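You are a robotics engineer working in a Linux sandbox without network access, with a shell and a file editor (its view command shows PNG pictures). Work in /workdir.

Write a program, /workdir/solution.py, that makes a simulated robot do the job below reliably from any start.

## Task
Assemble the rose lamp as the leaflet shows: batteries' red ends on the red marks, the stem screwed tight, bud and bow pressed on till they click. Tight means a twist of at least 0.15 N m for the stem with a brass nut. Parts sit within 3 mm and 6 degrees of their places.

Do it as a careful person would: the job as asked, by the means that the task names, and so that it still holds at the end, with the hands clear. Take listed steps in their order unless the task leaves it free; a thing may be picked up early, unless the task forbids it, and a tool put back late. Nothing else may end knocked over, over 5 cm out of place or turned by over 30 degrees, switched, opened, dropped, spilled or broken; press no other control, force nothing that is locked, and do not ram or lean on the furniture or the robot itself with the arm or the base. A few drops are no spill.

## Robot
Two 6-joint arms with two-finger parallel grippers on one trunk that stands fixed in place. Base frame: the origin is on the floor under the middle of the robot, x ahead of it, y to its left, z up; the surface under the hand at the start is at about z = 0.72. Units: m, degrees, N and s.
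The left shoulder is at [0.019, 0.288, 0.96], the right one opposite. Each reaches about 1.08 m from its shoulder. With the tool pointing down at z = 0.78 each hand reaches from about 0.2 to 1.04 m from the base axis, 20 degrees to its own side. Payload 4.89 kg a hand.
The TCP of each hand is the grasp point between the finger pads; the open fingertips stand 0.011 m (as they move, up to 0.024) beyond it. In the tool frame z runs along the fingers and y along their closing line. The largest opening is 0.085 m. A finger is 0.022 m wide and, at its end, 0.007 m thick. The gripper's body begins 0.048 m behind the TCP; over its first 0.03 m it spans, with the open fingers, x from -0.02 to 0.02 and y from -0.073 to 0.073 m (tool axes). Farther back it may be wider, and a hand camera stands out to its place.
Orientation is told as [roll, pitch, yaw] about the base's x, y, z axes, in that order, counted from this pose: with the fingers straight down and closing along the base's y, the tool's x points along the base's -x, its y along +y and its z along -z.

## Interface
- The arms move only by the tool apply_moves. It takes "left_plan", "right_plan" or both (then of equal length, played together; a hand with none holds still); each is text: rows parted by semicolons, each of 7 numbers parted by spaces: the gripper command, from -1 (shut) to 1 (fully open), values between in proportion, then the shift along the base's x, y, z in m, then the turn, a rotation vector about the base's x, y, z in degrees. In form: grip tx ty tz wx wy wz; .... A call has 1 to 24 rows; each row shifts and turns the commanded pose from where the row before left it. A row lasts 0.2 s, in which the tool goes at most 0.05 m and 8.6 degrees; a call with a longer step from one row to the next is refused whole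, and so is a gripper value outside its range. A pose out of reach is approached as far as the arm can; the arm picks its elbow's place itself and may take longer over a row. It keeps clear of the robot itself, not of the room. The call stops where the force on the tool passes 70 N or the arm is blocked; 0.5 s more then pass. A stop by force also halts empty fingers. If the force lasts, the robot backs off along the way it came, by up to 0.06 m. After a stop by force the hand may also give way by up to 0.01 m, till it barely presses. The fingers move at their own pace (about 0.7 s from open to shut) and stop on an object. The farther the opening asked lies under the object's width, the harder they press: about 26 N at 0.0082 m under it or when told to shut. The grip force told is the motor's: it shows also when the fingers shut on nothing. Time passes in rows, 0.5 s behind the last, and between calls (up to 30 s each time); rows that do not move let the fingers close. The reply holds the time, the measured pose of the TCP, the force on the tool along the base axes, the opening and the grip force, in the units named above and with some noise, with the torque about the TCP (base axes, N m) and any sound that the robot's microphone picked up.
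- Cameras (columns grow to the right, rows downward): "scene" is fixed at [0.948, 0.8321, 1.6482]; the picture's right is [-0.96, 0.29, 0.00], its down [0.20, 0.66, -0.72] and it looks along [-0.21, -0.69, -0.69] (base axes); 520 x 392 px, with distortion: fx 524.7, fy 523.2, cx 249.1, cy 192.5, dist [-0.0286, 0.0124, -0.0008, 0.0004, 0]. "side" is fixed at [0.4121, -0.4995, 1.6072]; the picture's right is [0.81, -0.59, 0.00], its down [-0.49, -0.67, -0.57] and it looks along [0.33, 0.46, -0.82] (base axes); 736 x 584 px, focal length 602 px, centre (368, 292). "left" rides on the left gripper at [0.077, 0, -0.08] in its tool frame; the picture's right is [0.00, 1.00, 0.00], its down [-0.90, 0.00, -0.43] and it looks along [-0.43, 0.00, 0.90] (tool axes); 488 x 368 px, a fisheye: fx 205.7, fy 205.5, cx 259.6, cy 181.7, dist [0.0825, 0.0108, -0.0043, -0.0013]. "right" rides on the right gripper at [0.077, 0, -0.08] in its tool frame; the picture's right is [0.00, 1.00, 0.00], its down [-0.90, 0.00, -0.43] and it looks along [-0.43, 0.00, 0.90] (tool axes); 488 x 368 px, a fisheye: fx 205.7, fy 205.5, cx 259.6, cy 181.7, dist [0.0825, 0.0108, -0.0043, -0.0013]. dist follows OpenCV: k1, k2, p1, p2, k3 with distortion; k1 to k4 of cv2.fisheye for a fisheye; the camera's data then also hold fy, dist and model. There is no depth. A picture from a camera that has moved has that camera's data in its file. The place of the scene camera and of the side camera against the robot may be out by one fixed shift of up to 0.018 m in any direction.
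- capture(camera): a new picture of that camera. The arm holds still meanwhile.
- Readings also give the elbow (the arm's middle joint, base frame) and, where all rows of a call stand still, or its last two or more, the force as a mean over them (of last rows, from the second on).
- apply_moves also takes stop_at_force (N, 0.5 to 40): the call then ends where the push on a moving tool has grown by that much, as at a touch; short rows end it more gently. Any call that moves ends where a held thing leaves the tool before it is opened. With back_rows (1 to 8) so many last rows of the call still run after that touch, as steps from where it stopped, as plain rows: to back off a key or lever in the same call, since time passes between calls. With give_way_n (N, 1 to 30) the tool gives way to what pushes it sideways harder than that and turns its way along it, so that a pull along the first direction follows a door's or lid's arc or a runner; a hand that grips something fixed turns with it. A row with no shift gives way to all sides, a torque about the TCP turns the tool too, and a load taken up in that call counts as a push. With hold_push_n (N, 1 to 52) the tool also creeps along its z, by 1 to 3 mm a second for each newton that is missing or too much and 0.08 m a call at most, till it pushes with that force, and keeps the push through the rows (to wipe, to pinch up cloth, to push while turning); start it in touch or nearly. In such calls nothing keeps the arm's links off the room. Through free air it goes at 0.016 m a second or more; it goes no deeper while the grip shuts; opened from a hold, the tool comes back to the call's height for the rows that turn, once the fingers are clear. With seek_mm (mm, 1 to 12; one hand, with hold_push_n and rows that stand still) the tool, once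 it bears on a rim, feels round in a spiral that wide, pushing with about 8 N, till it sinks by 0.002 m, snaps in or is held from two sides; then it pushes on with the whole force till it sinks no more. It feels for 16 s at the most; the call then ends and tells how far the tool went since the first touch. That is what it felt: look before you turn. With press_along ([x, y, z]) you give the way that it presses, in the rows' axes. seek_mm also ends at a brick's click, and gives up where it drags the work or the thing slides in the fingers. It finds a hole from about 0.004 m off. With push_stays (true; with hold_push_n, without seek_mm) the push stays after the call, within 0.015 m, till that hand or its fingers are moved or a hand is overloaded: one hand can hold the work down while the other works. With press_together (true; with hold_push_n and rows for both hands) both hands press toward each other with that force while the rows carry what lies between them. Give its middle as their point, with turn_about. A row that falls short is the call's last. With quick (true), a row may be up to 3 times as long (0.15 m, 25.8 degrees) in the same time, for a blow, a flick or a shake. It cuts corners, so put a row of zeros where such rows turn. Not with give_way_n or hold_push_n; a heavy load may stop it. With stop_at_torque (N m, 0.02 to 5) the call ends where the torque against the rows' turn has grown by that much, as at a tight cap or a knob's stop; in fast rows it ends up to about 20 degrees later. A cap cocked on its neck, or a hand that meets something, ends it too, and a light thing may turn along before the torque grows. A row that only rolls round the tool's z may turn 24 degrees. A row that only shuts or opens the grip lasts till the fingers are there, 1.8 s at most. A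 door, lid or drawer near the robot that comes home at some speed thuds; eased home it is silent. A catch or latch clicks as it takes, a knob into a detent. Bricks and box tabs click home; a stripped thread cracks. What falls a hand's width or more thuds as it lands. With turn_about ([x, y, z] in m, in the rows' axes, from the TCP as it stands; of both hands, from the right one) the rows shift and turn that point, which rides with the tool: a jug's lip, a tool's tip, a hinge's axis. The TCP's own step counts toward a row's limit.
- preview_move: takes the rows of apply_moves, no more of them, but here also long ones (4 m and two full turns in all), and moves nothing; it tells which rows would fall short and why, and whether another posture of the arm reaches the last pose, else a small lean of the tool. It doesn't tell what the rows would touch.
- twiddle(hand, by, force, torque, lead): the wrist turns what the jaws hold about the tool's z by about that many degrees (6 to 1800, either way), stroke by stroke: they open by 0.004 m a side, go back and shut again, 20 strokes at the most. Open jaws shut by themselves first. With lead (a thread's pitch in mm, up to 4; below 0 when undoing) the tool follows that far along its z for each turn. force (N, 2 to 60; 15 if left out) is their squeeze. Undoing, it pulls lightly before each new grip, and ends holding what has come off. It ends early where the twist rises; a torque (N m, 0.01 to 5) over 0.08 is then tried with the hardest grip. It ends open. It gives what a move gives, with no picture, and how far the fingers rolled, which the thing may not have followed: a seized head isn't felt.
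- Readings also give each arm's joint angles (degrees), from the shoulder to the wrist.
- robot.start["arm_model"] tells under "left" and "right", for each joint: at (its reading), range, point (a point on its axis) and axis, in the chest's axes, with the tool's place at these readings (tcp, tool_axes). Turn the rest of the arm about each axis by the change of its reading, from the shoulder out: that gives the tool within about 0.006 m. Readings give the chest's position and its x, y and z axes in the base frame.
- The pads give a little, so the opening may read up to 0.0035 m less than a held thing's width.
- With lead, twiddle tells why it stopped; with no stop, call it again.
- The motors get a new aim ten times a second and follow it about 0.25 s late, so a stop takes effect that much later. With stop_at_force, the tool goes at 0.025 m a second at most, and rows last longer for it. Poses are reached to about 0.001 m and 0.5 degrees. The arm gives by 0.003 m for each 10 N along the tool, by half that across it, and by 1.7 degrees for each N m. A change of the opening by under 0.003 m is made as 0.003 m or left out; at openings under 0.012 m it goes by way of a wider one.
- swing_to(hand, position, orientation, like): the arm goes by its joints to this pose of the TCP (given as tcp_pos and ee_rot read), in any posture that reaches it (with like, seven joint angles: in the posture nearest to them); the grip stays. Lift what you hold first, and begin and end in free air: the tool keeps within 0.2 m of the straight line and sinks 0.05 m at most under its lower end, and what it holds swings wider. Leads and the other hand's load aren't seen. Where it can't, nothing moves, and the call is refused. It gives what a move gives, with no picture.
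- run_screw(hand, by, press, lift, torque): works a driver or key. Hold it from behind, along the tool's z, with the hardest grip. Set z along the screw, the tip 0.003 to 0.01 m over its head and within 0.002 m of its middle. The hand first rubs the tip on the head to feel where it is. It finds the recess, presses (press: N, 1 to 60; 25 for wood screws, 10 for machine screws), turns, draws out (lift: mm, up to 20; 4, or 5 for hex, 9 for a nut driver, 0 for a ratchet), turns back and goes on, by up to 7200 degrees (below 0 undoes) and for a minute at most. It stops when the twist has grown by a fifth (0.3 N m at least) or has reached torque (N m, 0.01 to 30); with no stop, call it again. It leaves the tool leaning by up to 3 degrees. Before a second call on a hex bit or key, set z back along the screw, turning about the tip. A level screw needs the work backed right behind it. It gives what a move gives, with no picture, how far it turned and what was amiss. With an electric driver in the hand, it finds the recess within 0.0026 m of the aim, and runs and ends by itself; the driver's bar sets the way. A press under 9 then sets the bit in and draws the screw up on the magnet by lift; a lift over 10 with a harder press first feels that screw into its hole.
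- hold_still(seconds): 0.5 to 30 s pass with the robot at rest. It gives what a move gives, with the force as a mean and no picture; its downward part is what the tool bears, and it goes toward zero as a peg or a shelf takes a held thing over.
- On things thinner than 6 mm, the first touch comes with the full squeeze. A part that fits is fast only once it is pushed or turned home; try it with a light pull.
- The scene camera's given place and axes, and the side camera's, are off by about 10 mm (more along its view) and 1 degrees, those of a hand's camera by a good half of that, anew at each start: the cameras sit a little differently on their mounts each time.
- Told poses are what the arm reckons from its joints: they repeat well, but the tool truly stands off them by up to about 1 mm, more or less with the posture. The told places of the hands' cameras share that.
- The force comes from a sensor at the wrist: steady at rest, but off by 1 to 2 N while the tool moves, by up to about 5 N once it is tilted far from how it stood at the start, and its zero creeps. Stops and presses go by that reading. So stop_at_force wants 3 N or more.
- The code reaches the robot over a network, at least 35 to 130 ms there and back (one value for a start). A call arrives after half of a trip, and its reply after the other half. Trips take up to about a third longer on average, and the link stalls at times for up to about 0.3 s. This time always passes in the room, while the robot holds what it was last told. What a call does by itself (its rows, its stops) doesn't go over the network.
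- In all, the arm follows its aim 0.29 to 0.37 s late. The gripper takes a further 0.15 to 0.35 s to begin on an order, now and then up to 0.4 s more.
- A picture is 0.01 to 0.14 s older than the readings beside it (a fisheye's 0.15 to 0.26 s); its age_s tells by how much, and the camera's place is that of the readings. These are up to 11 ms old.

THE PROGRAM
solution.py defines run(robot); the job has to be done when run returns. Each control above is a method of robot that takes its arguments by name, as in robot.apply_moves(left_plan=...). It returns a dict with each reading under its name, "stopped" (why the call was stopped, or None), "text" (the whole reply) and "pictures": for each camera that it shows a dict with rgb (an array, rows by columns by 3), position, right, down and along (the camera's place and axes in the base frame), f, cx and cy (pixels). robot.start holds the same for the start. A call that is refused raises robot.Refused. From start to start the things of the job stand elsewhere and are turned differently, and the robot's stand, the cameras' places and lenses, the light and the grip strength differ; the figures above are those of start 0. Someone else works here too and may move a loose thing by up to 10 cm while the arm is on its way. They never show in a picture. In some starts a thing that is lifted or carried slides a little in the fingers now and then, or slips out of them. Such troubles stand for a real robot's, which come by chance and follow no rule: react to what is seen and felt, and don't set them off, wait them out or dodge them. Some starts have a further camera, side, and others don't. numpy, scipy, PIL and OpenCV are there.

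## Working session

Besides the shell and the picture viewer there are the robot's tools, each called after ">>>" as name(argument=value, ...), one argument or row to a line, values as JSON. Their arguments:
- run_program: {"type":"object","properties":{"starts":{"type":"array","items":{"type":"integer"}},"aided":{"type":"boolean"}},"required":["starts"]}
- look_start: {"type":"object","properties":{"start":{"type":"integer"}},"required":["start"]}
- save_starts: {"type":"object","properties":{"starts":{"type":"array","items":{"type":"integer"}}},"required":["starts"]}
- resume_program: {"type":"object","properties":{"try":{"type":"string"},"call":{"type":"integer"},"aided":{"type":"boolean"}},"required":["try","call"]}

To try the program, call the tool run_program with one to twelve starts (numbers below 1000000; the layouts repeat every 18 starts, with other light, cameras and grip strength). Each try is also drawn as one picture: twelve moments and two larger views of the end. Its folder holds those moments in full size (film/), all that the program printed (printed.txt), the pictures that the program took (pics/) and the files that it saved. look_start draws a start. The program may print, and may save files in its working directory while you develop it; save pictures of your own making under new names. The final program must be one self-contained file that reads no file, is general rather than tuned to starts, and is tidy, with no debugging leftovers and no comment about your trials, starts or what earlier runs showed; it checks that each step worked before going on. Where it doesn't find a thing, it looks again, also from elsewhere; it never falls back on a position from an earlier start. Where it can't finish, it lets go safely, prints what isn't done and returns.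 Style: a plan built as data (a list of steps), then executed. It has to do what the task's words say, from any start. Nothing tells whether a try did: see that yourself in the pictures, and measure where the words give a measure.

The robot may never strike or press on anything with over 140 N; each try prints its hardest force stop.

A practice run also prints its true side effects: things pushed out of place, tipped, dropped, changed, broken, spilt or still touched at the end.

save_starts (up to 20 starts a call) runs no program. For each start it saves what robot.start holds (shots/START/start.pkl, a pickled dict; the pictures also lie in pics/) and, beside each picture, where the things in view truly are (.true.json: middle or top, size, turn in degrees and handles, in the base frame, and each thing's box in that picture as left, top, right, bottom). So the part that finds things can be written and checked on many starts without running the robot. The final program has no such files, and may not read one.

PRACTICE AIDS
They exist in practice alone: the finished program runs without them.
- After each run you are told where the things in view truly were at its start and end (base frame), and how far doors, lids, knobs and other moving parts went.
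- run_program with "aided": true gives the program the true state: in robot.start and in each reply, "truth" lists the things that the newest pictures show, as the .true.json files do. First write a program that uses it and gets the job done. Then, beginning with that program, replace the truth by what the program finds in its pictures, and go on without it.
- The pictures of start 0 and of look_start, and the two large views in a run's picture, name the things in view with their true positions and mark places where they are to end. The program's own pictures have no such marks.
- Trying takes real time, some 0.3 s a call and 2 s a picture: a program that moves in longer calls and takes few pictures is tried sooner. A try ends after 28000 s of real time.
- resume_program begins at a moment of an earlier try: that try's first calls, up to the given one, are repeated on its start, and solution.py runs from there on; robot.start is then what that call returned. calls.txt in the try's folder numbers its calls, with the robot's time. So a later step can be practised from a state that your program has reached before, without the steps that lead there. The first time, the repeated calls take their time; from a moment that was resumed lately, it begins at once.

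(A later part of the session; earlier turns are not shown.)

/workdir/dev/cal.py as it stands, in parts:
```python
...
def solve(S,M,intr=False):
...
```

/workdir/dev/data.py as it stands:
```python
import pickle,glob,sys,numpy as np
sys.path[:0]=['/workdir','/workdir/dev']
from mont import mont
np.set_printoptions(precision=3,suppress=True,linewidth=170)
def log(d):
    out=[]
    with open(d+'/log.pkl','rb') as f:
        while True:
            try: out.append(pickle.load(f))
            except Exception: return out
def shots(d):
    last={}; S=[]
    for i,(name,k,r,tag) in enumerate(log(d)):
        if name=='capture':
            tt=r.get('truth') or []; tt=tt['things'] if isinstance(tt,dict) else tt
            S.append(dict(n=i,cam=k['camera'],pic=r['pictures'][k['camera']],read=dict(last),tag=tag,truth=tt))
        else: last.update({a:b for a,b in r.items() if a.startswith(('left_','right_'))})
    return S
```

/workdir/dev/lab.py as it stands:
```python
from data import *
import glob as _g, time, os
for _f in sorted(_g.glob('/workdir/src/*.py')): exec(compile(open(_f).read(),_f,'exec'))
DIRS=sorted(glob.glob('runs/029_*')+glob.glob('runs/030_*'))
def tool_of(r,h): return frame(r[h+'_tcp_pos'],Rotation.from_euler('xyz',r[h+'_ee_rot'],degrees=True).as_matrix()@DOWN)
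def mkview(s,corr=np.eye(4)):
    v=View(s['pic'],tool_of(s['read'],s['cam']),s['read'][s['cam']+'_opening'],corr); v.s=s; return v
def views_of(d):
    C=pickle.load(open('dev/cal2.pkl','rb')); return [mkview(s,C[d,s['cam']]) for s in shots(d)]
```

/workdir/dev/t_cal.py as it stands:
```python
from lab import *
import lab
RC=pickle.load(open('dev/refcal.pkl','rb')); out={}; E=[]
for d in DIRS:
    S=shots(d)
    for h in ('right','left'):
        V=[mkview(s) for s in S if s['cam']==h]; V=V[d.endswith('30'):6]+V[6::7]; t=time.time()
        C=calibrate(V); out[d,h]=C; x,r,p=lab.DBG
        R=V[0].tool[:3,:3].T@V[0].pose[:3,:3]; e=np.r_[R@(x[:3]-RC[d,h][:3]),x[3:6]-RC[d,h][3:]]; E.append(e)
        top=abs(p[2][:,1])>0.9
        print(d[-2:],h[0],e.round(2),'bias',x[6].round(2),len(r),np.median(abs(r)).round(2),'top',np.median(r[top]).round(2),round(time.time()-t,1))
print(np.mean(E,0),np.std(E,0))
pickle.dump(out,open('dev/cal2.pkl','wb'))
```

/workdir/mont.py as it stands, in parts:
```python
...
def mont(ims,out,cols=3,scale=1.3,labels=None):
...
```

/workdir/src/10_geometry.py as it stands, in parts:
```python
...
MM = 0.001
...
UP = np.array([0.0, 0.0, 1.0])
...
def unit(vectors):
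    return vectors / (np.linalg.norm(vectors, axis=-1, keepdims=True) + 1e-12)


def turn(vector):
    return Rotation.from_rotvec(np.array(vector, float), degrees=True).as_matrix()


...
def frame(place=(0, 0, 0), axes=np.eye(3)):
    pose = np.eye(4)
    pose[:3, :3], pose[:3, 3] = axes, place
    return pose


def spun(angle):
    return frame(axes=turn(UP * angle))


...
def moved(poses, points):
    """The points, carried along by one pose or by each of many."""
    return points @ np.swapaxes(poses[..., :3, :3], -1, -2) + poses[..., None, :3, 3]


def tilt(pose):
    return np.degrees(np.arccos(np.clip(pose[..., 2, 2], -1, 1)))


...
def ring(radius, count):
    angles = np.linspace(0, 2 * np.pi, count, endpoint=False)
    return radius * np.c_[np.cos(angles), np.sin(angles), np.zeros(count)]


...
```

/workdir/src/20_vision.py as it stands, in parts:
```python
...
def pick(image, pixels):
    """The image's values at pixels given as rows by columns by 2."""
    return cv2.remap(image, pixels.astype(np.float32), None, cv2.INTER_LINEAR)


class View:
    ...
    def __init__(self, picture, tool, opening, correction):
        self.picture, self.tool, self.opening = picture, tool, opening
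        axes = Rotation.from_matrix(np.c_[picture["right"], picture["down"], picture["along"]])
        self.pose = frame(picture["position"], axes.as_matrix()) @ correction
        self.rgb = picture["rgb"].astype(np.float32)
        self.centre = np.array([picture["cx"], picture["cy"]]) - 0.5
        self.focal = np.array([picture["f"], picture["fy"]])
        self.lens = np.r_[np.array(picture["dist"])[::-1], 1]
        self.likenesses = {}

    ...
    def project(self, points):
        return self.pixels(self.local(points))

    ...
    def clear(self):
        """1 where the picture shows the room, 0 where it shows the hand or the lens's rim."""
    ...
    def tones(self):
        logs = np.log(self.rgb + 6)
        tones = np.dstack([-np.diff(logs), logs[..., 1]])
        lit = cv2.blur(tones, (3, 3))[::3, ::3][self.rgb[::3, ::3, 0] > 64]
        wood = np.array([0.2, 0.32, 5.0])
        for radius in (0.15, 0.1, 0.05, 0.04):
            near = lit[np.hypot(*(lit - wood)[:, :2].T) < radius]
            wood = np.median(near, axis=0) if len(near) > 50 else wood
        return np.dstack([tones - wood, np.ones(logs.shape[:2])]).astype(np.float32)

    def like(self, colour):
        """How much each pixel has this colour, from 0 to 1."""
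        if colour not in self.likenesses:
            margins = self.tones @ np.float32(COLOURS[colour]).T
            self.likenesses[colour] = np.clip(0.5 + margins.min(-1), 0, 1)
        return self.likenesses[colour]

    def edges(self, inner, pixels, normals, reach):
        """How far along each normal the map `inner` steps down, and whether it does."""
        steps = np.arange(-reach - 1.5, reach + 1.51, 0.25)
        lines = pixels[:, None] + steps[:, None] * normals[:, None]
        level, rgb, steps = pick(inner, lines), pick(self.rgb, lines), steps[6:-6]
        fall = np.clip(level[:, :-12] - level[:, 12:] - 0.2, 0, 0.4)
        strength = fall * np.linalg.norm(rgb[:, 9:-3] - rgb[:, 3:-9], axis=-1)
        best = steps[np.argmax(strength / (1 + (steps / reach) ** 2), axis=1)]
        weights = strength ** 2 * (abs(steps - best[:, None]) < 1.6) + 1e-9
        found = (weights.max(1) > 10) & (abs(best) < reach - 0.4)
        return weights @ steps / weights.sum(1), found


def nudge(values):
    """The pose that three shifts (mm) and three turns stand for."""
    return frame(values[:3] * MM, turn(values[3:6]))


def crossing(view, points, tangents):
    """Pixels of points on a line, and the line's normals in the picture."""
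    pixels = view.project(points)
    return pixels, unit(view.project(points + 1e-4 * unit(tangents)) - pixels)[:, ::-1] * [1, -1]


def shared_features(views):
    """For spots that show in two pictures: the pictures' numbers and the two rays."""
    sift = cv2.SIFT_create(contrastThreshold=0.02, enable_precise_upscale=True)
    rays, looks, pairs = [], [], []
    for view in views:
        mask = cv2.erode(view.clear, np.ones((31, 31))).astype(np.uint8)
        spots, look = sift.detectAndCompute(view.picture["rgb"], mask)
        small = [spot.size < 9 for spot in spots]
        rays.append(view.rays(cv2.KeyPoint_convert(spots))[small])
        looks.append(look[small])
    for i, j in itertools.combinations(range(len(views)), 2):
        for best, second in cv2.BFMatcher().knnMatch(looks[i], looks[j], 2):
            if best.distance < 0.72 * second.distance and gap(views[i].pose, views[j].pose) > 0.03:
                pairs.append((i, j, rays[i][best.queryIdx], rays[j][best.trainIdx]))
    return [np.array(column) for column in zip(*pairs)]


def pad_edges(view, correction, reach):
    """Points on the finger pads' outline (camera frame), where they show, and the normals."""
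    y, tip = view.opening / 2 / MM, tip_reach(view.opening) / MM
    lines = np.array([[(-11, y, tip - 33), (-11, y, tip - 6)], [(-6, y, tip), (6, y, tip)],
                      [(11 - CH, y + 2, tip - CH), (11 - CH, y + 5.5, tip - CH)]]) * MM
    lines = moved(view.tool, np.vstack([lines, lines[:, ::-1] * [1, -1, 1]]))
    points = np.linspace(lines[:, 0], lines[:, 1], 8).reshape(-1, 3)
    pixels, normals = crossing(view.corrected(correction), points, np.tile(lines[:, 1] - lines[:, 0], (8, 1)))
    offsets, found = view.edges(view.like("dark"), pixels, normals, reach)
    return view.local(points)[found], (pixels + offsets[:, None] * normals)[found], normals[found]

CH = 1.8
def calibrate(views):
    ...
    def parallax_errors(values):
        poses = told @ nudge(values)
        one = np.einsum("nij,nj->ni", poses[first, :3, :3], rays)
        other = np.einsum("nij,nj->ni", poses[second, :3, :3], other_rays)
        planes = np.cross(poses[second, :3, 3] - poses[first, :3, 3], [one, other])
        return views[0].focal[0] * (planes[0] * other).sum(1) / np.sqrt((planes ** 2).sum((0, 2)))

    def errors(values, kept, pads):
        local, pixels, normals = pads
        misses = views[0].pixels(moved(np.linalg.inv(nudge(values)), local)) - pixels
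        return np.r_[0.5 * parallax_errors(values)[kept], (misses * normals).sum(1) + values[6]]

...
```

View /workdir/v/a.png

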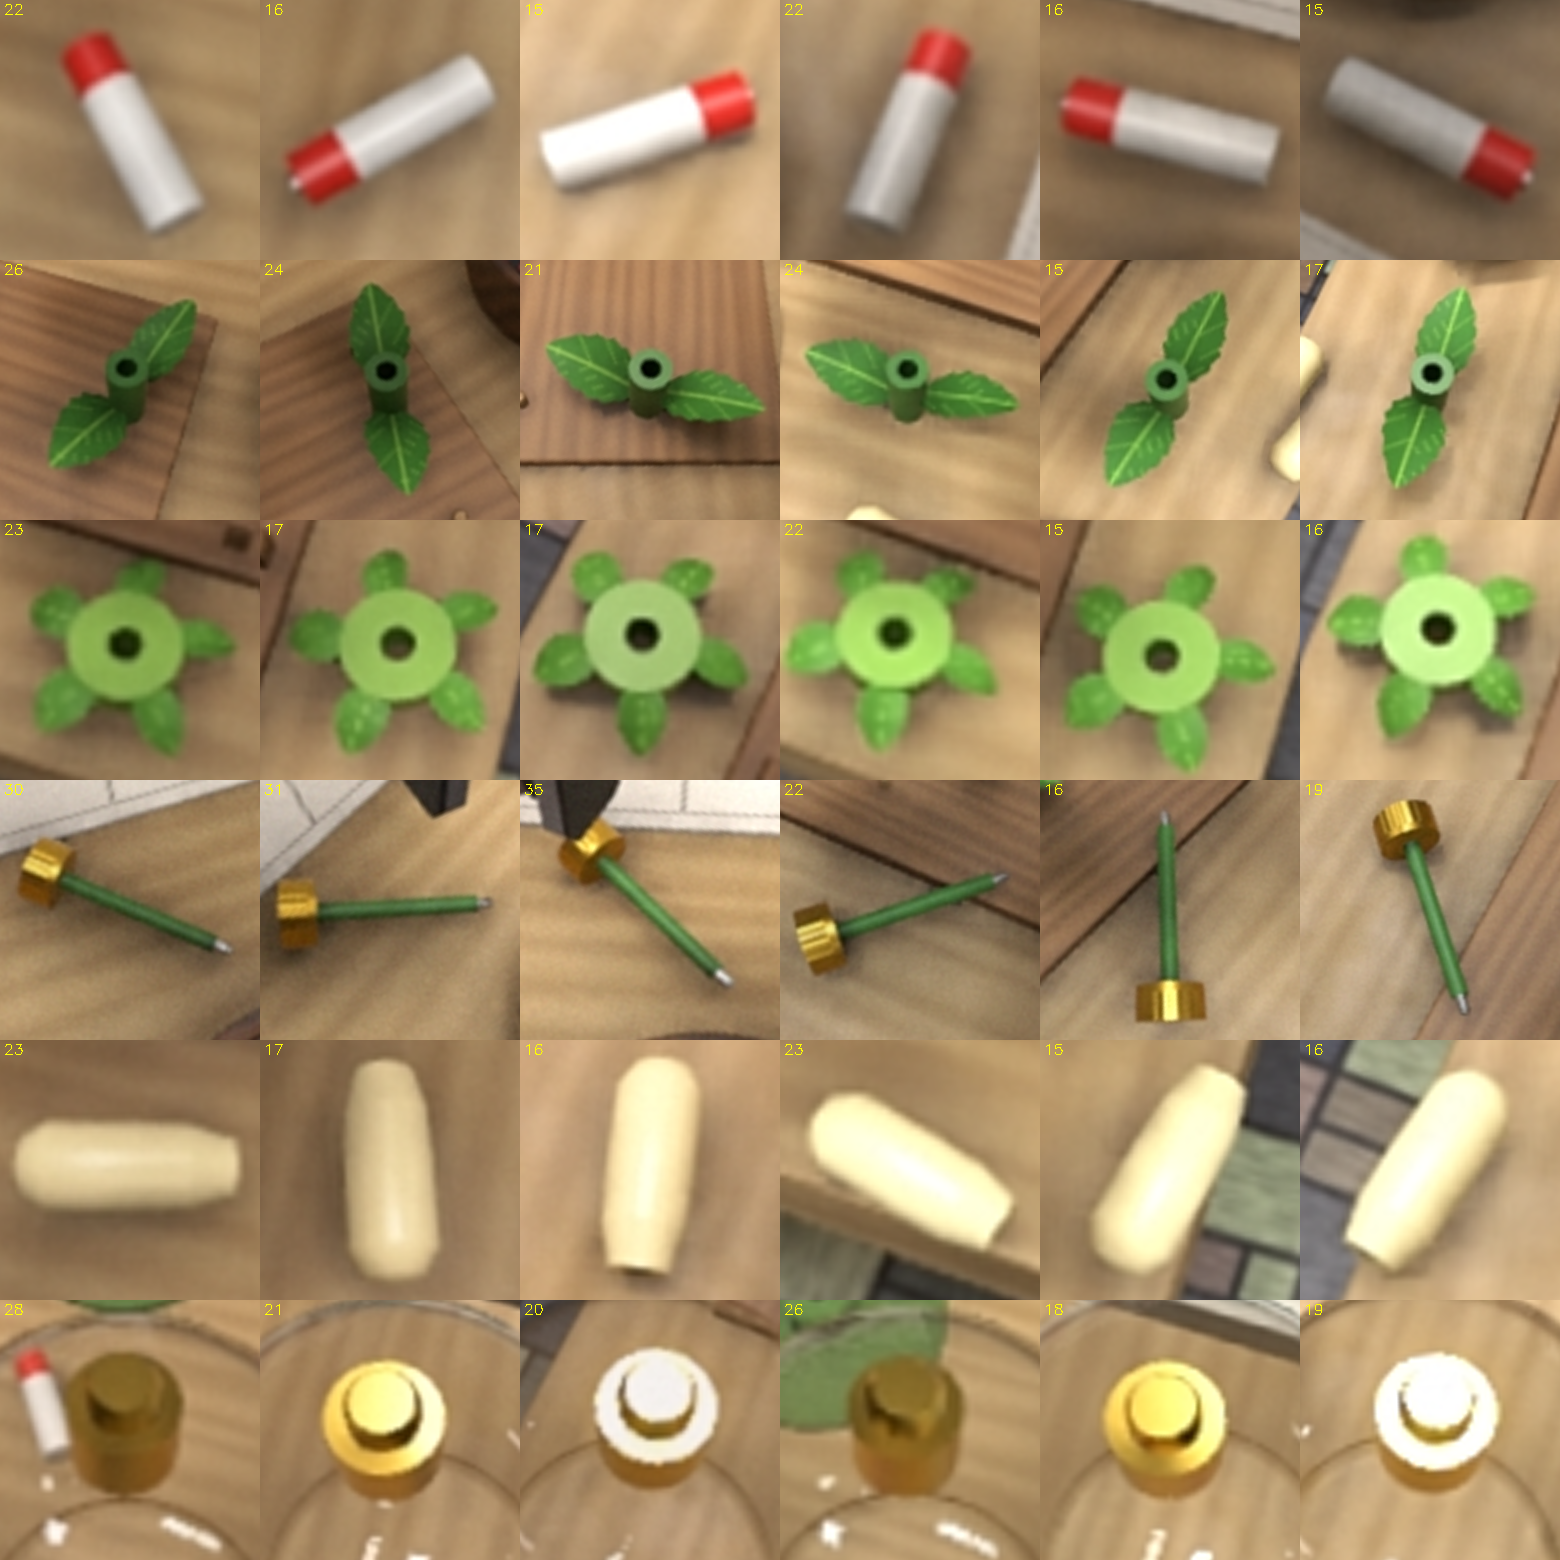

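```bash
cd /workdir && cat > src/30_fit.py <<'E'


# ---------------------------------------------------------------- fitting shapes to pictures

def outline(view, pieces, pose):
    """For each convex piece: its colour, its points on the shape's outline, and tangents."""
    hulls, found = [], []
    for _, points in pieces:
        local = view.local(moved(pose, points))
        flat = local[:, :2] / np.maximum(local[:, 2:], 0.01)
        order = cv2.convexHull(flat.astype(np.float32), returnPoints=False)[:, 0]
        order = np.r_[order, order[0]]
        rays = unit(local[order])
        hulls.append((points[order], rays, unit(np.cross(rays[:-1], rays[1:]))))
    for (colour, _), (corners, rays, own) in zip(pieces, hulls):
        way = np.r_[0, np.cumsum(np.linalg.norm(np.diff(rays, axis=0), axis=1))]
        marks = np.interp(np.arange(0, way[-1], max(0.006, way[-1] / 150)), way, range(len(way)))
        tangents = np.diff(corners, axis=0)[marks.astype(int)]
        points = corners[marks.astype(int)] + (marks % 1)[:, None] * tangents
        local = view.local(moved(pose, points))
        shown = pick(view.clear, view.pixels(local)[None])[0] > 0.5
        for _, _, sides in hulls:
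            if sides is not own:
                shown &= (local @ sides.T).min(1) < 1e-5
        if shown.any():
            found.append((colour, points[shown], tangents[shown], corners.mean(0)))
    return found


def traced(view, pieces, pose, reach):
    """The outline's points, their pixels and normals, the edges near them, and their filling."""
    rows = []
    for colour, points, tangents, middle in outline(view, pieces, pose):
        pixels, normals = crossing(view, moved(pose, points), tangents @ pose[:3, :3].T)
        inside = view.project(moved(pose, np.linspace(points, middle, 5)[1:-1]))
        rows.append((points, pixels, normals, *view.edges(view.like(colour), pixels, normals, reach),
                     pick(view.like(colour), inside).mean(0)))
    return [np.concatenate(column) for column in zip(*rows)]


def agreement(views, pieces, pose):
    """How well the pictures bear the pose out, from 0 to 1."""
    shares = [np.zeros(10)]
    for trace in filter(None, (traced(view, pieces, pose, 3) for view in views)):
        offsets, found, filled = trace[3:]
        shares.append(found * np.minimum(1.5 * filled, 1) / (1 + offsets ** 2))
    return np.concatenate(shares).mean()


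FREE, STANDING, SLIDING = [0, 1, 2, 3, 4, 5], [0, 1, 2, 5], [0, 1, 5]


def fit(views, pieces, pose, freedom=FREE, reaches=(8, 6, 4, 3, 3)):
    """The pose, moved until the shape's outline lies on the edges in the pictures."""
    middle = np.vstack([points for _, points in pieces]).mean(0)
    for reach in reaches:
        pivot = frame(moved(pose, middle)[0])
        trials = np.array([pivot @ nudge(0.01 * step) @ np.linalg.inv(pivot) @ pose
                           for step in np.eye(6)[freedom]])
        slopes, misses = [np.eye(len(freedom)) * 0.15], [np.zeros(len(freedom))]
        for view in views:
            if trace := traced(view, pieces, pose, reach):
                points, pixels, normals, offsets, found, _ = trace
                slope = ((view.project(moved(trials, points)) - pixels) * normals).sum(-1) / 0.01
                slopes.append(slope.T[found])
                misses.append(offsets[found])
        slopes, misses, step = np.vstack(slopes), np.concatenate(misses), np.zeros(6)
        for scale in reach * np.array([1, 0.4, 0.2, 0.2]):
            weighted = slopes.T / (1 + ((slopes @ step[freedom] - misses) / scale) ** 2)
            step[freedom] = np.linalg.solve(weighted @ slopes, weighted @ misses)
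        pose = pivot @ nudge(np.clip(step, -15, 15)) @ np.linalg.inv(pivot) @ pose
    return pose
E
cat > dev/shapes.py <<'E'
from lab import *
def lathe(*profile):
    return np.vstack([ring(r,48 if r>20 else 24)+UP*z for r,z in profile])*MM
def leaf(angle,*ribs):
    return moved(spun(angle),np.array([(x,s*y,z) for x,y,z in ribs for s in (1,-1)])*MM)
def along_x(p): return p[:,[2,0,1]]+[0,0,0.007]
SH={
'lamp base':(lambda p:[('dark',lathe((p[0],0),(p[1],5),(p[2],27),(p[3],33)))],[60,62,62,60]),
'battery':(lambda p:[('white',along_x(lathe((p[0],p[1]),(p[0],p[2])))),('red',along_x(lathe((p[3],p[2]),(p[3],p[4]))))],[7,-25,11,7,24]),
'cover':(lambda p:[('green',lathe((p[0],0),(p[1],4))),('green',lathe((14,4),(14,18)))],[53.5,53.5]),
'sleeve':(lambda p:[('green',lathe((p[0],0),(p[0],34)))]+[('green',leaf(a,(7,p[1],p[2]+dz),(14,p[3],p[4]+dz),(22,p[5],p[6]+dz),(32,p[7],p[8]+dz),(p[9],0.5,p[10]+dz))) for a,dz in ((0,0),(180,p[11]))],[7,2,12,8,15,9,17,6,19,41,20,9]),
'calyx':(lambda p:[('green',lathe((7,0),(p[0],14)))]+[('green',leaf(a,(10,p[1],p[2]),(15,p[3],p[4]),(20,p[5],p[6]),(p[7],0.5,p[8]))) for a in range(0,360,72)],[12,3,10,5,9,4,6,24,2]),
'red petal':(lambda p:[('red',lathe((8,0),(p[0],10),(p[1],20),(p[2],28),(p[3],33)))],[20,25,27,26]),
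'pink petal':(lambda p:[('pink',lathe((p[4],0),(p[0],10),(p[1],20),(p[2],30),(p[3],37)))],[15,17.5,17,15,8]),
'brass':(lambda p:[('gold',lathe((p[0],0),(p[0],p[1]))),('green',lathe((p[2],p[1]),(p[2],p[3])))],[12.8,13.5,3.4,78]),
'bud':(lambda p:[('cream',lathe((p[0],0),(p[1],9),(p[2],18),(p[3],34),(p[4],40),(p[5],p[6])))],[5.5,8,9,9,7.5,4,44]),
'bow':(lambda p:[('purple',lathe((p[3],0),(p[0],6),(p[1],15),(p[2],24)))],[22,18,8,18]),
'dome':(lambda p:[('gold',lathe((p[0],p[1]),(p[0],p[2]))),('gold',lathe((6,179),(6,186)))],[10.7,160,179]),
}
def cases(n):
    out=[]
    for d in DIRS:
        V=[v for v in VIEWS[d] if n in v.s['tag']]
        for i in range(0,len(V),3):
            W=V[i:i+3]; T=[[t for t in v.s['truth'] if n in t['name']] for v in W]
            T=[min(x,key=lambda t:np.linalg.norm(t['centre']-W[0].tool[:3,3])) for x in T if x]
            if T and np.ptp([t['centre'] for t in T],axis=0).max()<0.002: out.append((d,W,T[0]))
    return out
def first_pose(n,W,t,pieces):
    best=None
    for yaw in ([t['yaw']] if n in('lamp base','cover','bow','dome') else range(0,360,20) if n!='calyx' else range(0,72,18)):
        R=turn(UP*yaw)@turn([0,t['tilt'] if t['tilt']>30 else 0,0]); P=frame(t['centre']-R@UP*t['size'][2]/2,R)
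        P=fit(W,pieces,P,STANDING if t['tilt']==0 else FREE); a=agreement(W,pieces,P)
        if best is None or a>best[0]: best=a,P
    return best
VIEWS={d:views_of(d) for d in DIRS}
if __name__=='__main__':
  POSES=pickle.load(open('dev/poses.pkl','rb')) if os.path.exists('dev/poses.pkl') else {}
  for n in sys.argv[1:] or SH:
    f,p=SH[n]; p=np.array(p,float); p0=p.copy(); C=cases(n); P=[first_pose(n,W,t,f(p))[1] for d,W,t in C]
    for it in range(4):
        J=[np.eye(len(p))*1.5]; r=[(p0-p)*1.5]
        for k,(d,W,t) in enumerate(C):
            if t['tilt']==0: P[k][2,3]=t['foot_top_z'][0]
            P[k]=fit(W,f(p),P[k],SLIDING if t['tilt']==0 else FREE,(3,3))
            for v in W:
                for pi,(col,pts) in enumerate(f(p)):
                    pass
                tr=traced(v,f(p),P[k],3)
                if not tr: continue
                pts,px,nr,off,found,_=tr
                def support(q): return np.array([(v.project(moved(P[k],x))@nr.T).max(0)-(px*nr).sum(1) for _,x in f(q)])
                s0=support(p); near=np.array([np.linalg.norm(x[:,None]-pts,axis=-1).min(0) for _,x in f(p)]); own=np.argmin(abs(s0)+near*20,0); ii=np.arange(len(own))
                Jk=np.array([(support(p+0.2*e)-support(p-0.2*e))[own,ii]/0.4 for e in np.eye(len(p))]).T
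                w=found/np.sqrt(1+(off/0.7)**2); J.append(Jk*w[:,None]); r.append(off*w)
        p=p+np.linalg.lstsq(np.vstack(J),np.concatenate(r),rcond=None)[0]
    E=[];A=[];Tl=[]
    for k,(d,W,t) in enumerate(C):
        Q=fit(W,f(p),P[k],FREE); Tl.append(tilt(Q)-t['tilt'])
        if t['tilt']==0: Q=fit(W,f(p),P[k],STANDING)
        c=moved(Q,UP*t['size'][2]/2)[0]; E.append((c-t['centre'])@W[0].tool[:3,:3]/MM); A.append(agreement(W,f(p),Q))
    print(n,len(C),p.round(1),'\n   err',np.mean(E,0).round(2),np.std(E,0).round(2),'agree',np.percentile(A,[0,50,100]).round(2),'tilt err',np.percentile(np.abs(Tl),[50,90,100]).round(1),flush=True)
    POSES[n]=p,P
    for vs in VIEWS.values():
        for v in vs: v.likenesses.clear(); v.__dict__.pop('tones',0); v.__dict__.pop('clear',0)
  pickle.dump(POSES,open('dev/poses.pkl','wb'))
E
sed -i 's/self.rgb = picture\["rgb"\].astype(np.float32)/self.rgb = picture["rgb"]/; s/logs = np.log(self.rgb + 6)/logs = np.log(self.rgb + np.float32(6))/; s/pick(self.rgb, lines), steps/np.float32(pick(self.rgb, lines)), steps/; s/view.picture\["rgb"\], mask/view.rgb, mask/' src/20_vision.py
export OMP_NUM_THREADS=1; time ./py dev/shapes.py
```

```text
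lamp base 12 [60.  63.2 62.2 61.2] 
   err [-0.61 -0.07 -0.2 ] [0.42 0.69 0.57] agree [0.62 0.77 0.83] tilt err [2.5 6.  6.2]
battery 18 [  6.7 -24.3  10.5   6.7  23.5] 
   err [-0.39 -0.06 -0.49] [0.53 0.66 0.62] agree [0.78 0.86 0.9 ] tilt err [ 7.  27.5 46.7]
cover 10 [53.5 53.4] 
   err [-0.34 -0.06  0.05] [0.36 0.62 0.6 ] agree [0.94 0.95 0.96] tilt err [0.3 0.5 0.6]
sleeve 11 [ 7.2  4.3 11.7 10.2 14.8 10.1 18.   7.4 21.1 40.7 22.6  5.5] 
   err [-0.62  0.28 -1.11] [0.45 0.56 1.35] agree [0.41 0.61 0.65] tilt err [1.7 8.  8.2]
calyx 9 [12.2  4.4 11.6  5.  12.   4.7  9.9 24.   5.7] 
   err [-0.97 -0.34 -0.19] [1.51 1.66 0.62] agree [0.72 0.79 0.82] tilt err [0.7 1.4 1.8]
red petal 6 [20.5 25.8 27.7 27.7] 
   err [-0.24  0.36 -0.26] [0.76 0.28 1.37] agree [0.65 0.7  0.75] tilt err [2.1 5.2 5.5]
pink petal 8 [14.7 16.6 17.9 16.9  8.8] 
   err [-0.83 -0.39 -2.  ] [0.68 0.3  0.61] agree [0.63 0.68 0.72] tilt err [1.2 2.6 2.8]
brass 10 [12.7 13.   3.6 77.6] 
   err [-0.62 -0.32  0.2 ] [0.49 0.51 0.65] agree [0.85 0.89 0.94] tilt err [0.2 0.5 0.7]
bud 10 [ 5.   8.1  8.2  8.6  7.5  3.6 43.4] 
   err [-0.41  0.23 -1.92] [0.48 0.52 0.59] agree [0.74 0.81 0.89] tilt err [1.  3.6 4.4]
bow 6 [22.8 19.5  8.  18. ] 
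   err [ 0.37  0.63 -8.37] [0.3  0.29 0.59] agree [0.38 0.41 0.44] tilt err [6.7 7.1 7.2]
dome 13 [ 10.7 160.6 179.2] 
   err [-0.65 -0.03 -0.09] [0.37 0.54 0.59] agree [0.42 0.54 0.73] tilt err [1.7 2.2 2.4]
real	0m45.425s
user	0m44.427s
sys	0m0.856s
```

```bash
cd /workdir && cat >> dev/lab.py <<'E'
def overlay(v,pieces,P,size=260,reach=3):
    px=v.project(moved(P,np.vstack([p for _,p in pieces]))); c=(px.min(0)+px.max(0))/2; r=np.ptp(px,axis=0).max()*0.6+2; k=size/2/r
    im=cv2.warpAffine(v.rgb,np.array([[k,0,size/2-k*c[0]],[0,k,size/2-k*c[1]]]),(size,size),flags=cv2.INTER_CUBIC)
    tr=traced(v,pieces,P,reach)
    if tr:
        for p,f in zip(tr[1],tr[4]): cv2.circle(im,tuple(((p-c)*k+size/2).round().astype(int)),1,(0,255,255) if f else (0,0,255),-1)
    return im
E
cat > dev/t_ov.py <<'E'
from shapes import *
POSES=pickle.load(open('dev/poses.pkl','rb')); ims=[]
for n in sys.argv[1:]:
    p,P=POSES[n]; C=cases(n)
    for k in (2,4):
        for v in C[k][1]: ims.append(overlay(v,SH[n][0](p),P[k]))
mont(ims,'v/a.png',6,1)
E
./py dev/t_ov.py 'lamp base' sleeve 'red petal' 'pink petal' bow
```

```text
(no output)
```

View /workdir/v/a.png

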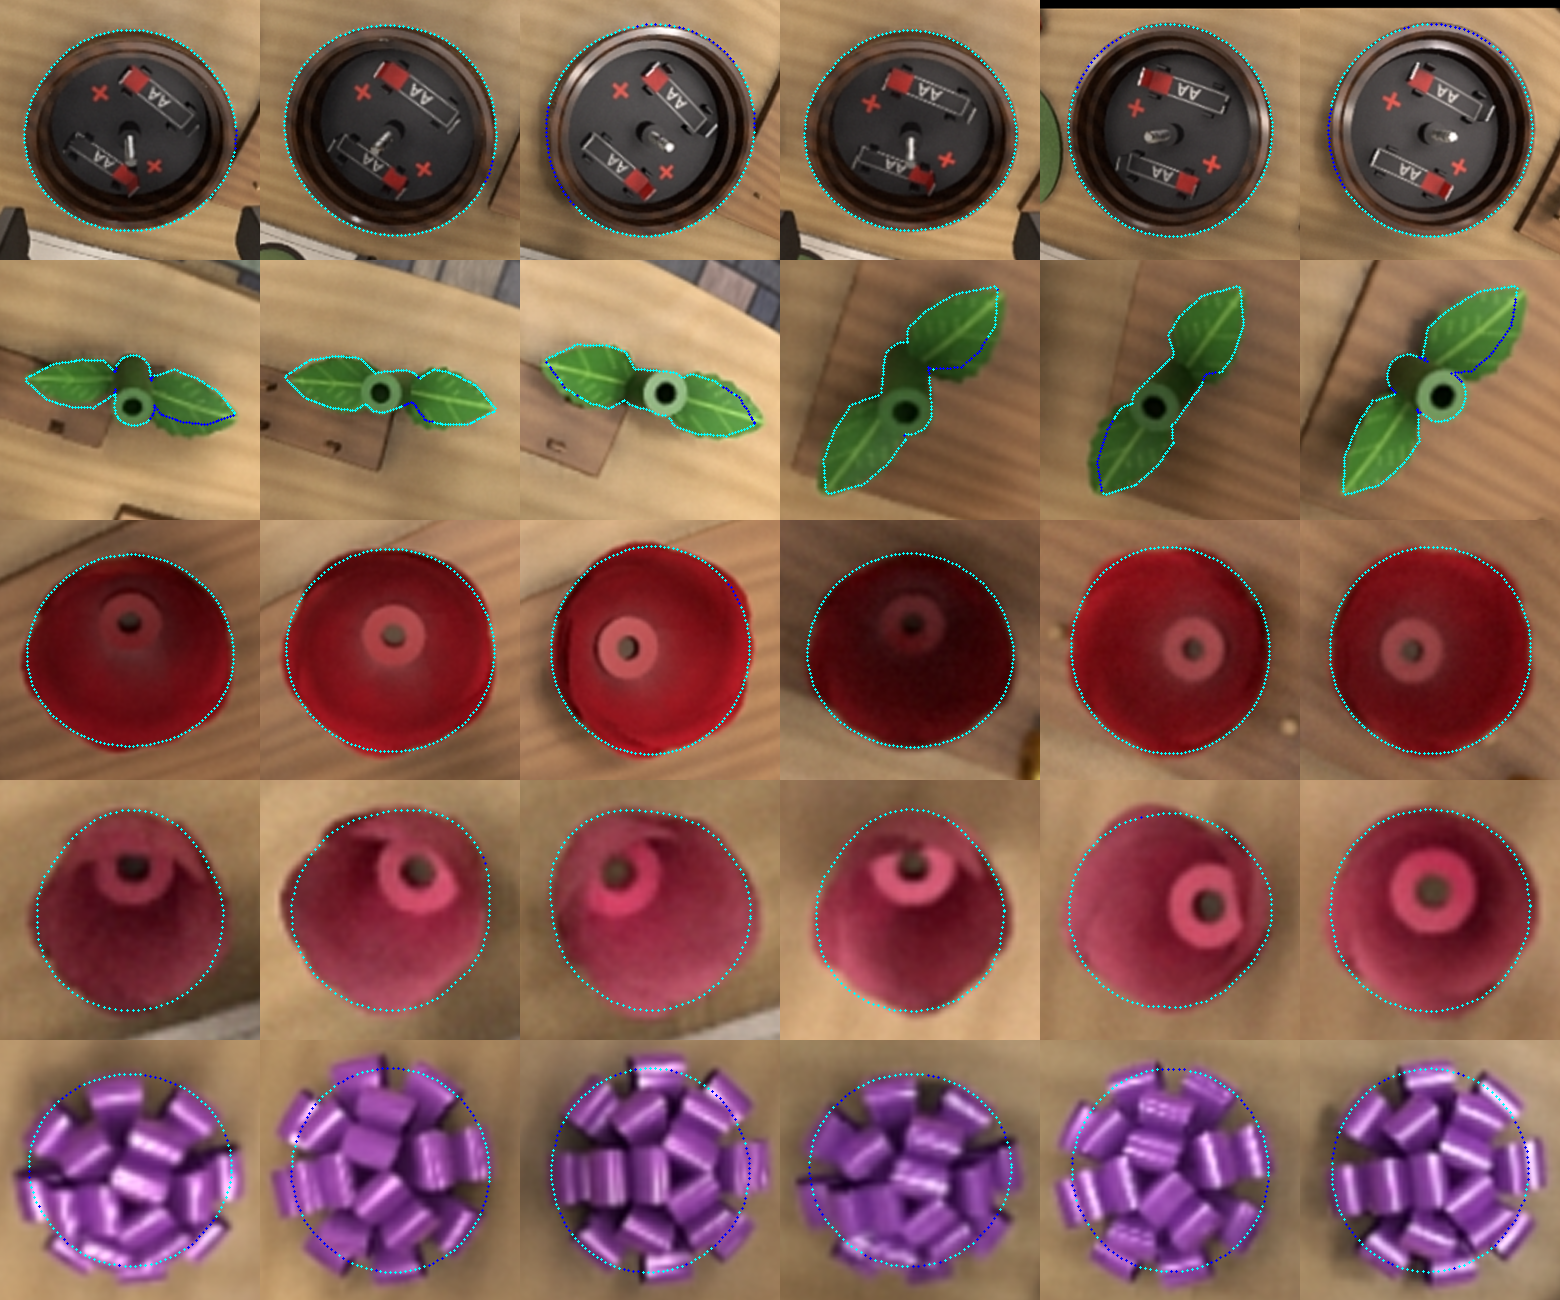

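```bash
cd /workdir && python - <<'E'
s=open('src/20_vision.py').read()
s=s.replace('''    "wood":''','''    "brown": [(1.5, -4, -2, -0.9)],
    "wood":''',1)
s=s.replace('''(misses * normals).sum(1) + values[6]]''','''(misses * normals).sum(1) + values[6]]''')
s=s.replace('''[(11 - CH, y + 2, tip - CH), (11 - CH, y + 5.5, tip - CH)]]) * MM''','''[(11 - CH, y + 2, tip - CH), (11 - CH, y + 5.5, tip - CH)]]) * MM''')
s=s.replace('''        return np.r_[0.5 * parallax_errors(values)[kept], (misses * normals).sum(1) + values[6]]''','''        swelling = values[6] * normals[:, 0] ** 2 + 0.2
        return np.r_[parallax_errors(values)[kept], (misses * normals).sum(1) + swelling]''')
s=s.replace("for view in views))\n        given","for view in views if view.opening > 0.08))\n        given")
open('src/20_vision.py','w').write(s)
E
export OMP_NUM_THREADS=1; ./py dev/t_cal.py | grep -v ' l '
cat > dev/shapes2.py <<'E'
from shapes import *
def lathe(*profile,lobes=0):
    rings=[]
    for r,z,*wave in profile:
        c=ring(1,60 if r>20 else 30); w=np.cos(lobes*np.arctan2(c[:,1:2],c[:,:1])); dr,dz=wave or (0,0)
        rings.append(c*(r+dr*w)+UP*(z+dz*w))
    return np.vstack(rings)*MM
def leaf(angle,twist,*ribs):
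    return moved(spun(angle),np.array([(x,s*y,z+s*y*twist) for x,y,z in ribs for s in (1,-1)])*MM)
SH.update({
'lamp base':(lambda p:[('brown',lathe((p[0],0),(p[1],5),(p[2],27),(p[3],33)))],[61,62,62,61]),
'sleeve':(lambda p:[('green',lathe((p[0],0),(p[0],34)))]+[('green',leaf(a,tw/20,(7,p[1],p[2]+dz),(14,p[3],p[4]+dz),(22,p[5],p[6]+dz),(32,p[7],p[8]+dz),(p[9],0.5,p[10]+dz))) for a,dz,tw in ((0,0,p[12]),(180,p[11],p[13]))],[7,3,14,9,17,10,20,7,23,41,25,0,0,0]),
'calyx':(lambda p:[('green',lathe((7,0),(p[0],14)))]+[('green',leaf(a,p[9]/10,(10,p[1],p[2]),(15,p[3],p[4]),(20,p[5],p[6]),(p[7],0.5,p[8]))) for a in range(0,360,72)],[12,4,11,5,11,4.5,9,24,5,0]),
'red petal':(lambda p:[('red',lathe((8,0),(p[0],10),(p[1],20,p[4],0),(p[2],p[3],p[5],p[6]),lobes=5))],[20,25,27,31,0.3,0.5,2]),
'pink petal':(lambda p:[('pink',lathe((p[4],0),(p[0],10),(p[1],22,p[5],0),(p[2],p[3],p[6],p[7]),lobes=3))],[15,17.5,17,34,8,0.3,0.3,2]),
'bow':(lambda p:[('purple',lathe((p[0],0),(p[1],19),(p[2],24)))]+[('purple',leaf(a,0,(p[8],p[3],2),(p[4],p[3],p[5]),(p[6],p[3],p[7]))) for a in range(0,360,45)],[12,15,8,4.5,23,9,21,15,12]),
})
def wide(n):
    out=[]
    for d in DIRS:
        G={}
        for v in VIEWS[d]:
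            for t in v.s['truth']:
                c=np.array(t['centre'])
                if n in t['name'] and v.s['cam']=='right' and np.linalg.norm(c-v.pose[:3,3])<0.3 and pick(v.clear,v.project(c)[None,None])[0,0]>0.5: G.setdefault(tuple(c),(t,[]))[1].append(v)
            v.__dict__.pop('clear',0)
        out+=[(d,W[:8],t) for t,W in G.values() if len(W)>=4 and t['tilt']==0]
    return out[:10]
if __name__=='__main__':
  ims=[]
  for n in sys.argv[1:]:
    f,p=SH[n]; p=np.array(p,float); p0=p.copy(); C=wide(n); P=[]
    for d,W,t in C:
        per={'calyx':72,'red petal':72,'pink petal':120,'bow':45}.get(n,0)
        Q=[fit(W,f(p),frame([*t['centre'][:2],t['foot_top_z'][0]],turn(UP*(t['yaw']+k*per/4))),SLIDING) for k in range(4 if per else 1)]
        P.append(max(Q,key=lambda q:agreement(W,f(p),q)))
    for it in range(7):
        J=[np.eye(len(p))*1.5]; r=[(p0-p)*1.5]
        for k,(d,W,t) in enumerate(C):
            P[k]=fit(W,f(p),P[k],SLIDING,(3,3))
            for v in W:
                tr=traced(v,f(p),P[k],4)
                if not tr: continue
                pts,px,nr,off,found,_=tr
                def support(q): return np.array([(v.project(moved(P[k],x))@nr.T).max(0)-(px*nr).sum(1) for _,x in f(q)])
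                s0=support(p); near=np.array([np.linalg.norm(x[:,None]-pts,axis=-1).min(0) for _,x in f(p)]); own=np.argmin(abs(s0)+near*20,0); ii=np.arange(len(own))
                Jk=np.array([(support(p+0.2*e)-s0)[own,ii]/0.2 for e in np.eye(len(p))]).T
                w=found/np.sqrt(1+(off/1.0)**2); J.append(Jk*w[:,None]); r.append(off*w)
        p=p+1.2*np.linalg.lstsq(np.vstack(J),np.concatenate(r),rcond=None)[0]
    E=[];A=[];Tl=[];Y=[]
    for k,(d,W,t) in enumerate(C):
        Q=fit(W,f(p),P[k],FREE); Tl.append(tilt(Q)-t['tilt']); Q=fit(W,f(p),P[k],STANDING); Y.append((np.degrees(np.arctan2(Q[1,0],Q[0,0]))-t['yaw']+180)%360-180)
        c=moved(Q,UP*t['size'][2]/2)[0]; E.append((c-t['centre'])@W[0].tool[:3,:3]/MM); A.append(agreement(W,f(p),Q))
    print(n,len(C),p.round(1),'\n   err',np.mean(E,0).round(2),np.std(E,0).round(2),'agree',np.percentile(A,[0,50,100]).round(2),'tilt err',np.percentile(np.abs(Tl),[50,90,100]).round(1),np.round(Y),flush=True)
    for k in (1,2):
        W=sorted(C[k][1],key=lambda v:unit(v.pose[:3,3]-P[k][:3,3])[2])
        ims+=[overlay(v,f(p),P[k]) for v in (W[0],W[1],W[-1])]
    for vs in VIEWS.values():
        for v in vs: v.likenesses.clear(); v.__dict__.pop('tones',0); v.__dict__.pop('clear',0)
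  mont(ims,'v/a.png',6,0.9)
E
time ./py dev/shapes2.py 'lamp base' sleeve calyx 'red petal' 'pink petal' bow
```

```text
18 r [-0.06 -0.19  1.66 -0.06  0.01  0.02] bias -0.59 281 0.21 top -0.05 0.9
19 r [ 0.06  0.06  0.66  0.   -0.02  0.02] bias -0.73 264 0.24 top -0.13 0.6
21 r [-0.56 -0.37 -1.33  0.04  0.03 -0.  ] bias -0.35 221 0.27 top -0.1 0.8
27 r [-0.03 -0.08  0.31 -0.01  0.02 -0.01] bias -0.47 290 0.26 top -0.15 0.8
20 r [-0.3  -0.31 -0.27  0.02  0.04  0.03] bias -0.32 302 0.29 top -0.06 0.9
22 r [-0.28 -0.1  -0.82 -0.    0.    0.  ] bias -0.88 312 0.2 top -0.05 1.0
23 r [ 0.07  0.15  0.54  0.03 -0.04 -0.01] bias -0.88 299 0.27 top -0.03 0.8
24 r [ 0.2   0.18 -0.28 -0.   -0.03  0.  ] bias -1.27 303 0.18 top -0.02 0.8
25 r [-0.12 -0.06 -1.25  0.03  0.02 -0.  ] bias -0.71 361 0.24 top -0.11 1.0
26 r [ 0.    0.09 -0.35  0.01 -0.02  0.02] bias -0.22 324 0.23 top -0.1 1.0
30 r [-0.16 -0.2   1.9   0.06  0.06 -0.09] bias -0.62 239 0.26 top -0.13 0.8
34 r [-0.67  0.29  0.35  0.03 -0.01  0.05] bias -0.71 267 0.21 top -0.1 0.7
[-0.159 -0.156 -0.665  0.012  0.005  0.022] [0.538 0.411 1.961 0.028 0.025 0.042]
lamp base 10 [61.5 62.9 61.9 61.7] 
   err [-0.13 -0.03 -0.36] [0.47 0.67 0.47] agree [0.64 0.76 0.81] tilt err [0.2 0.5 0.6] [-1. -5. -3. -2. -3.  2.  0. -3. -6. -1.]
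sleeve 10 [ 7.2  5.7 13.8 11.3 18.3 10.4 22.5  8.3 23.6 40.7 25.6  5.8 -6.6 -6. ] 
   err [-0.07 -0.19 -0.19] [0.29 0.75 0.38] agree [0.71 0.75 0.85] tilt err [0.3 0.7 0.8] [-0.  0.  0.  1. -0.  1.  0.  1.  1. -0.]
calyx 9 [12.5  4.2 13.8  4.9 14.   4.9 11.7 23.9  8.2 -2.9] 
   err [0.02 0.18 0.51] [1.65 1.39 0.42] agree [0.77 0.84 0.86] tilt err [0.3 0.6 0.8] [ 0.  0. -1. 72. 72. -0.  0. 72.  0.]
red petal 5 [20.8 25.8 27.8 34.9  0.6 -1.   0.5] 
   err [0.02 0.27 0.07] [0.39 0.77 0.56] agree [0.82 0.84 0.87] tilt err [0.7 1.1 1.1] [45. 42. 43. 43. 43.]
pink petal 7 [13.6 16.6 17.7 38.3  6.   0.2  0.   0.1] 
   err [-0.16 -0.29 -0.17] [0.31 0.59 0.51] agree [0.64 0.67 0.72] tilt err [1.6 4.3 7. ] [101.  49.  81.  89.  33.  30.  87.]
bow 10 [12.2 18.2  8.   5.1 24.1 13.4 21.2 17.5  7.9] 
   err [-0.05  0.   -0.59] [0.51 0.68 0.62] agree [0.7  0.72 0.74] tilt err [0.9 1.5 1.9] [18. 17. 18. 18. 18. 18. 18. 17. 18. 18.]
real	0m50.024s
user	0m49.488s
sys	0m0.528s
```

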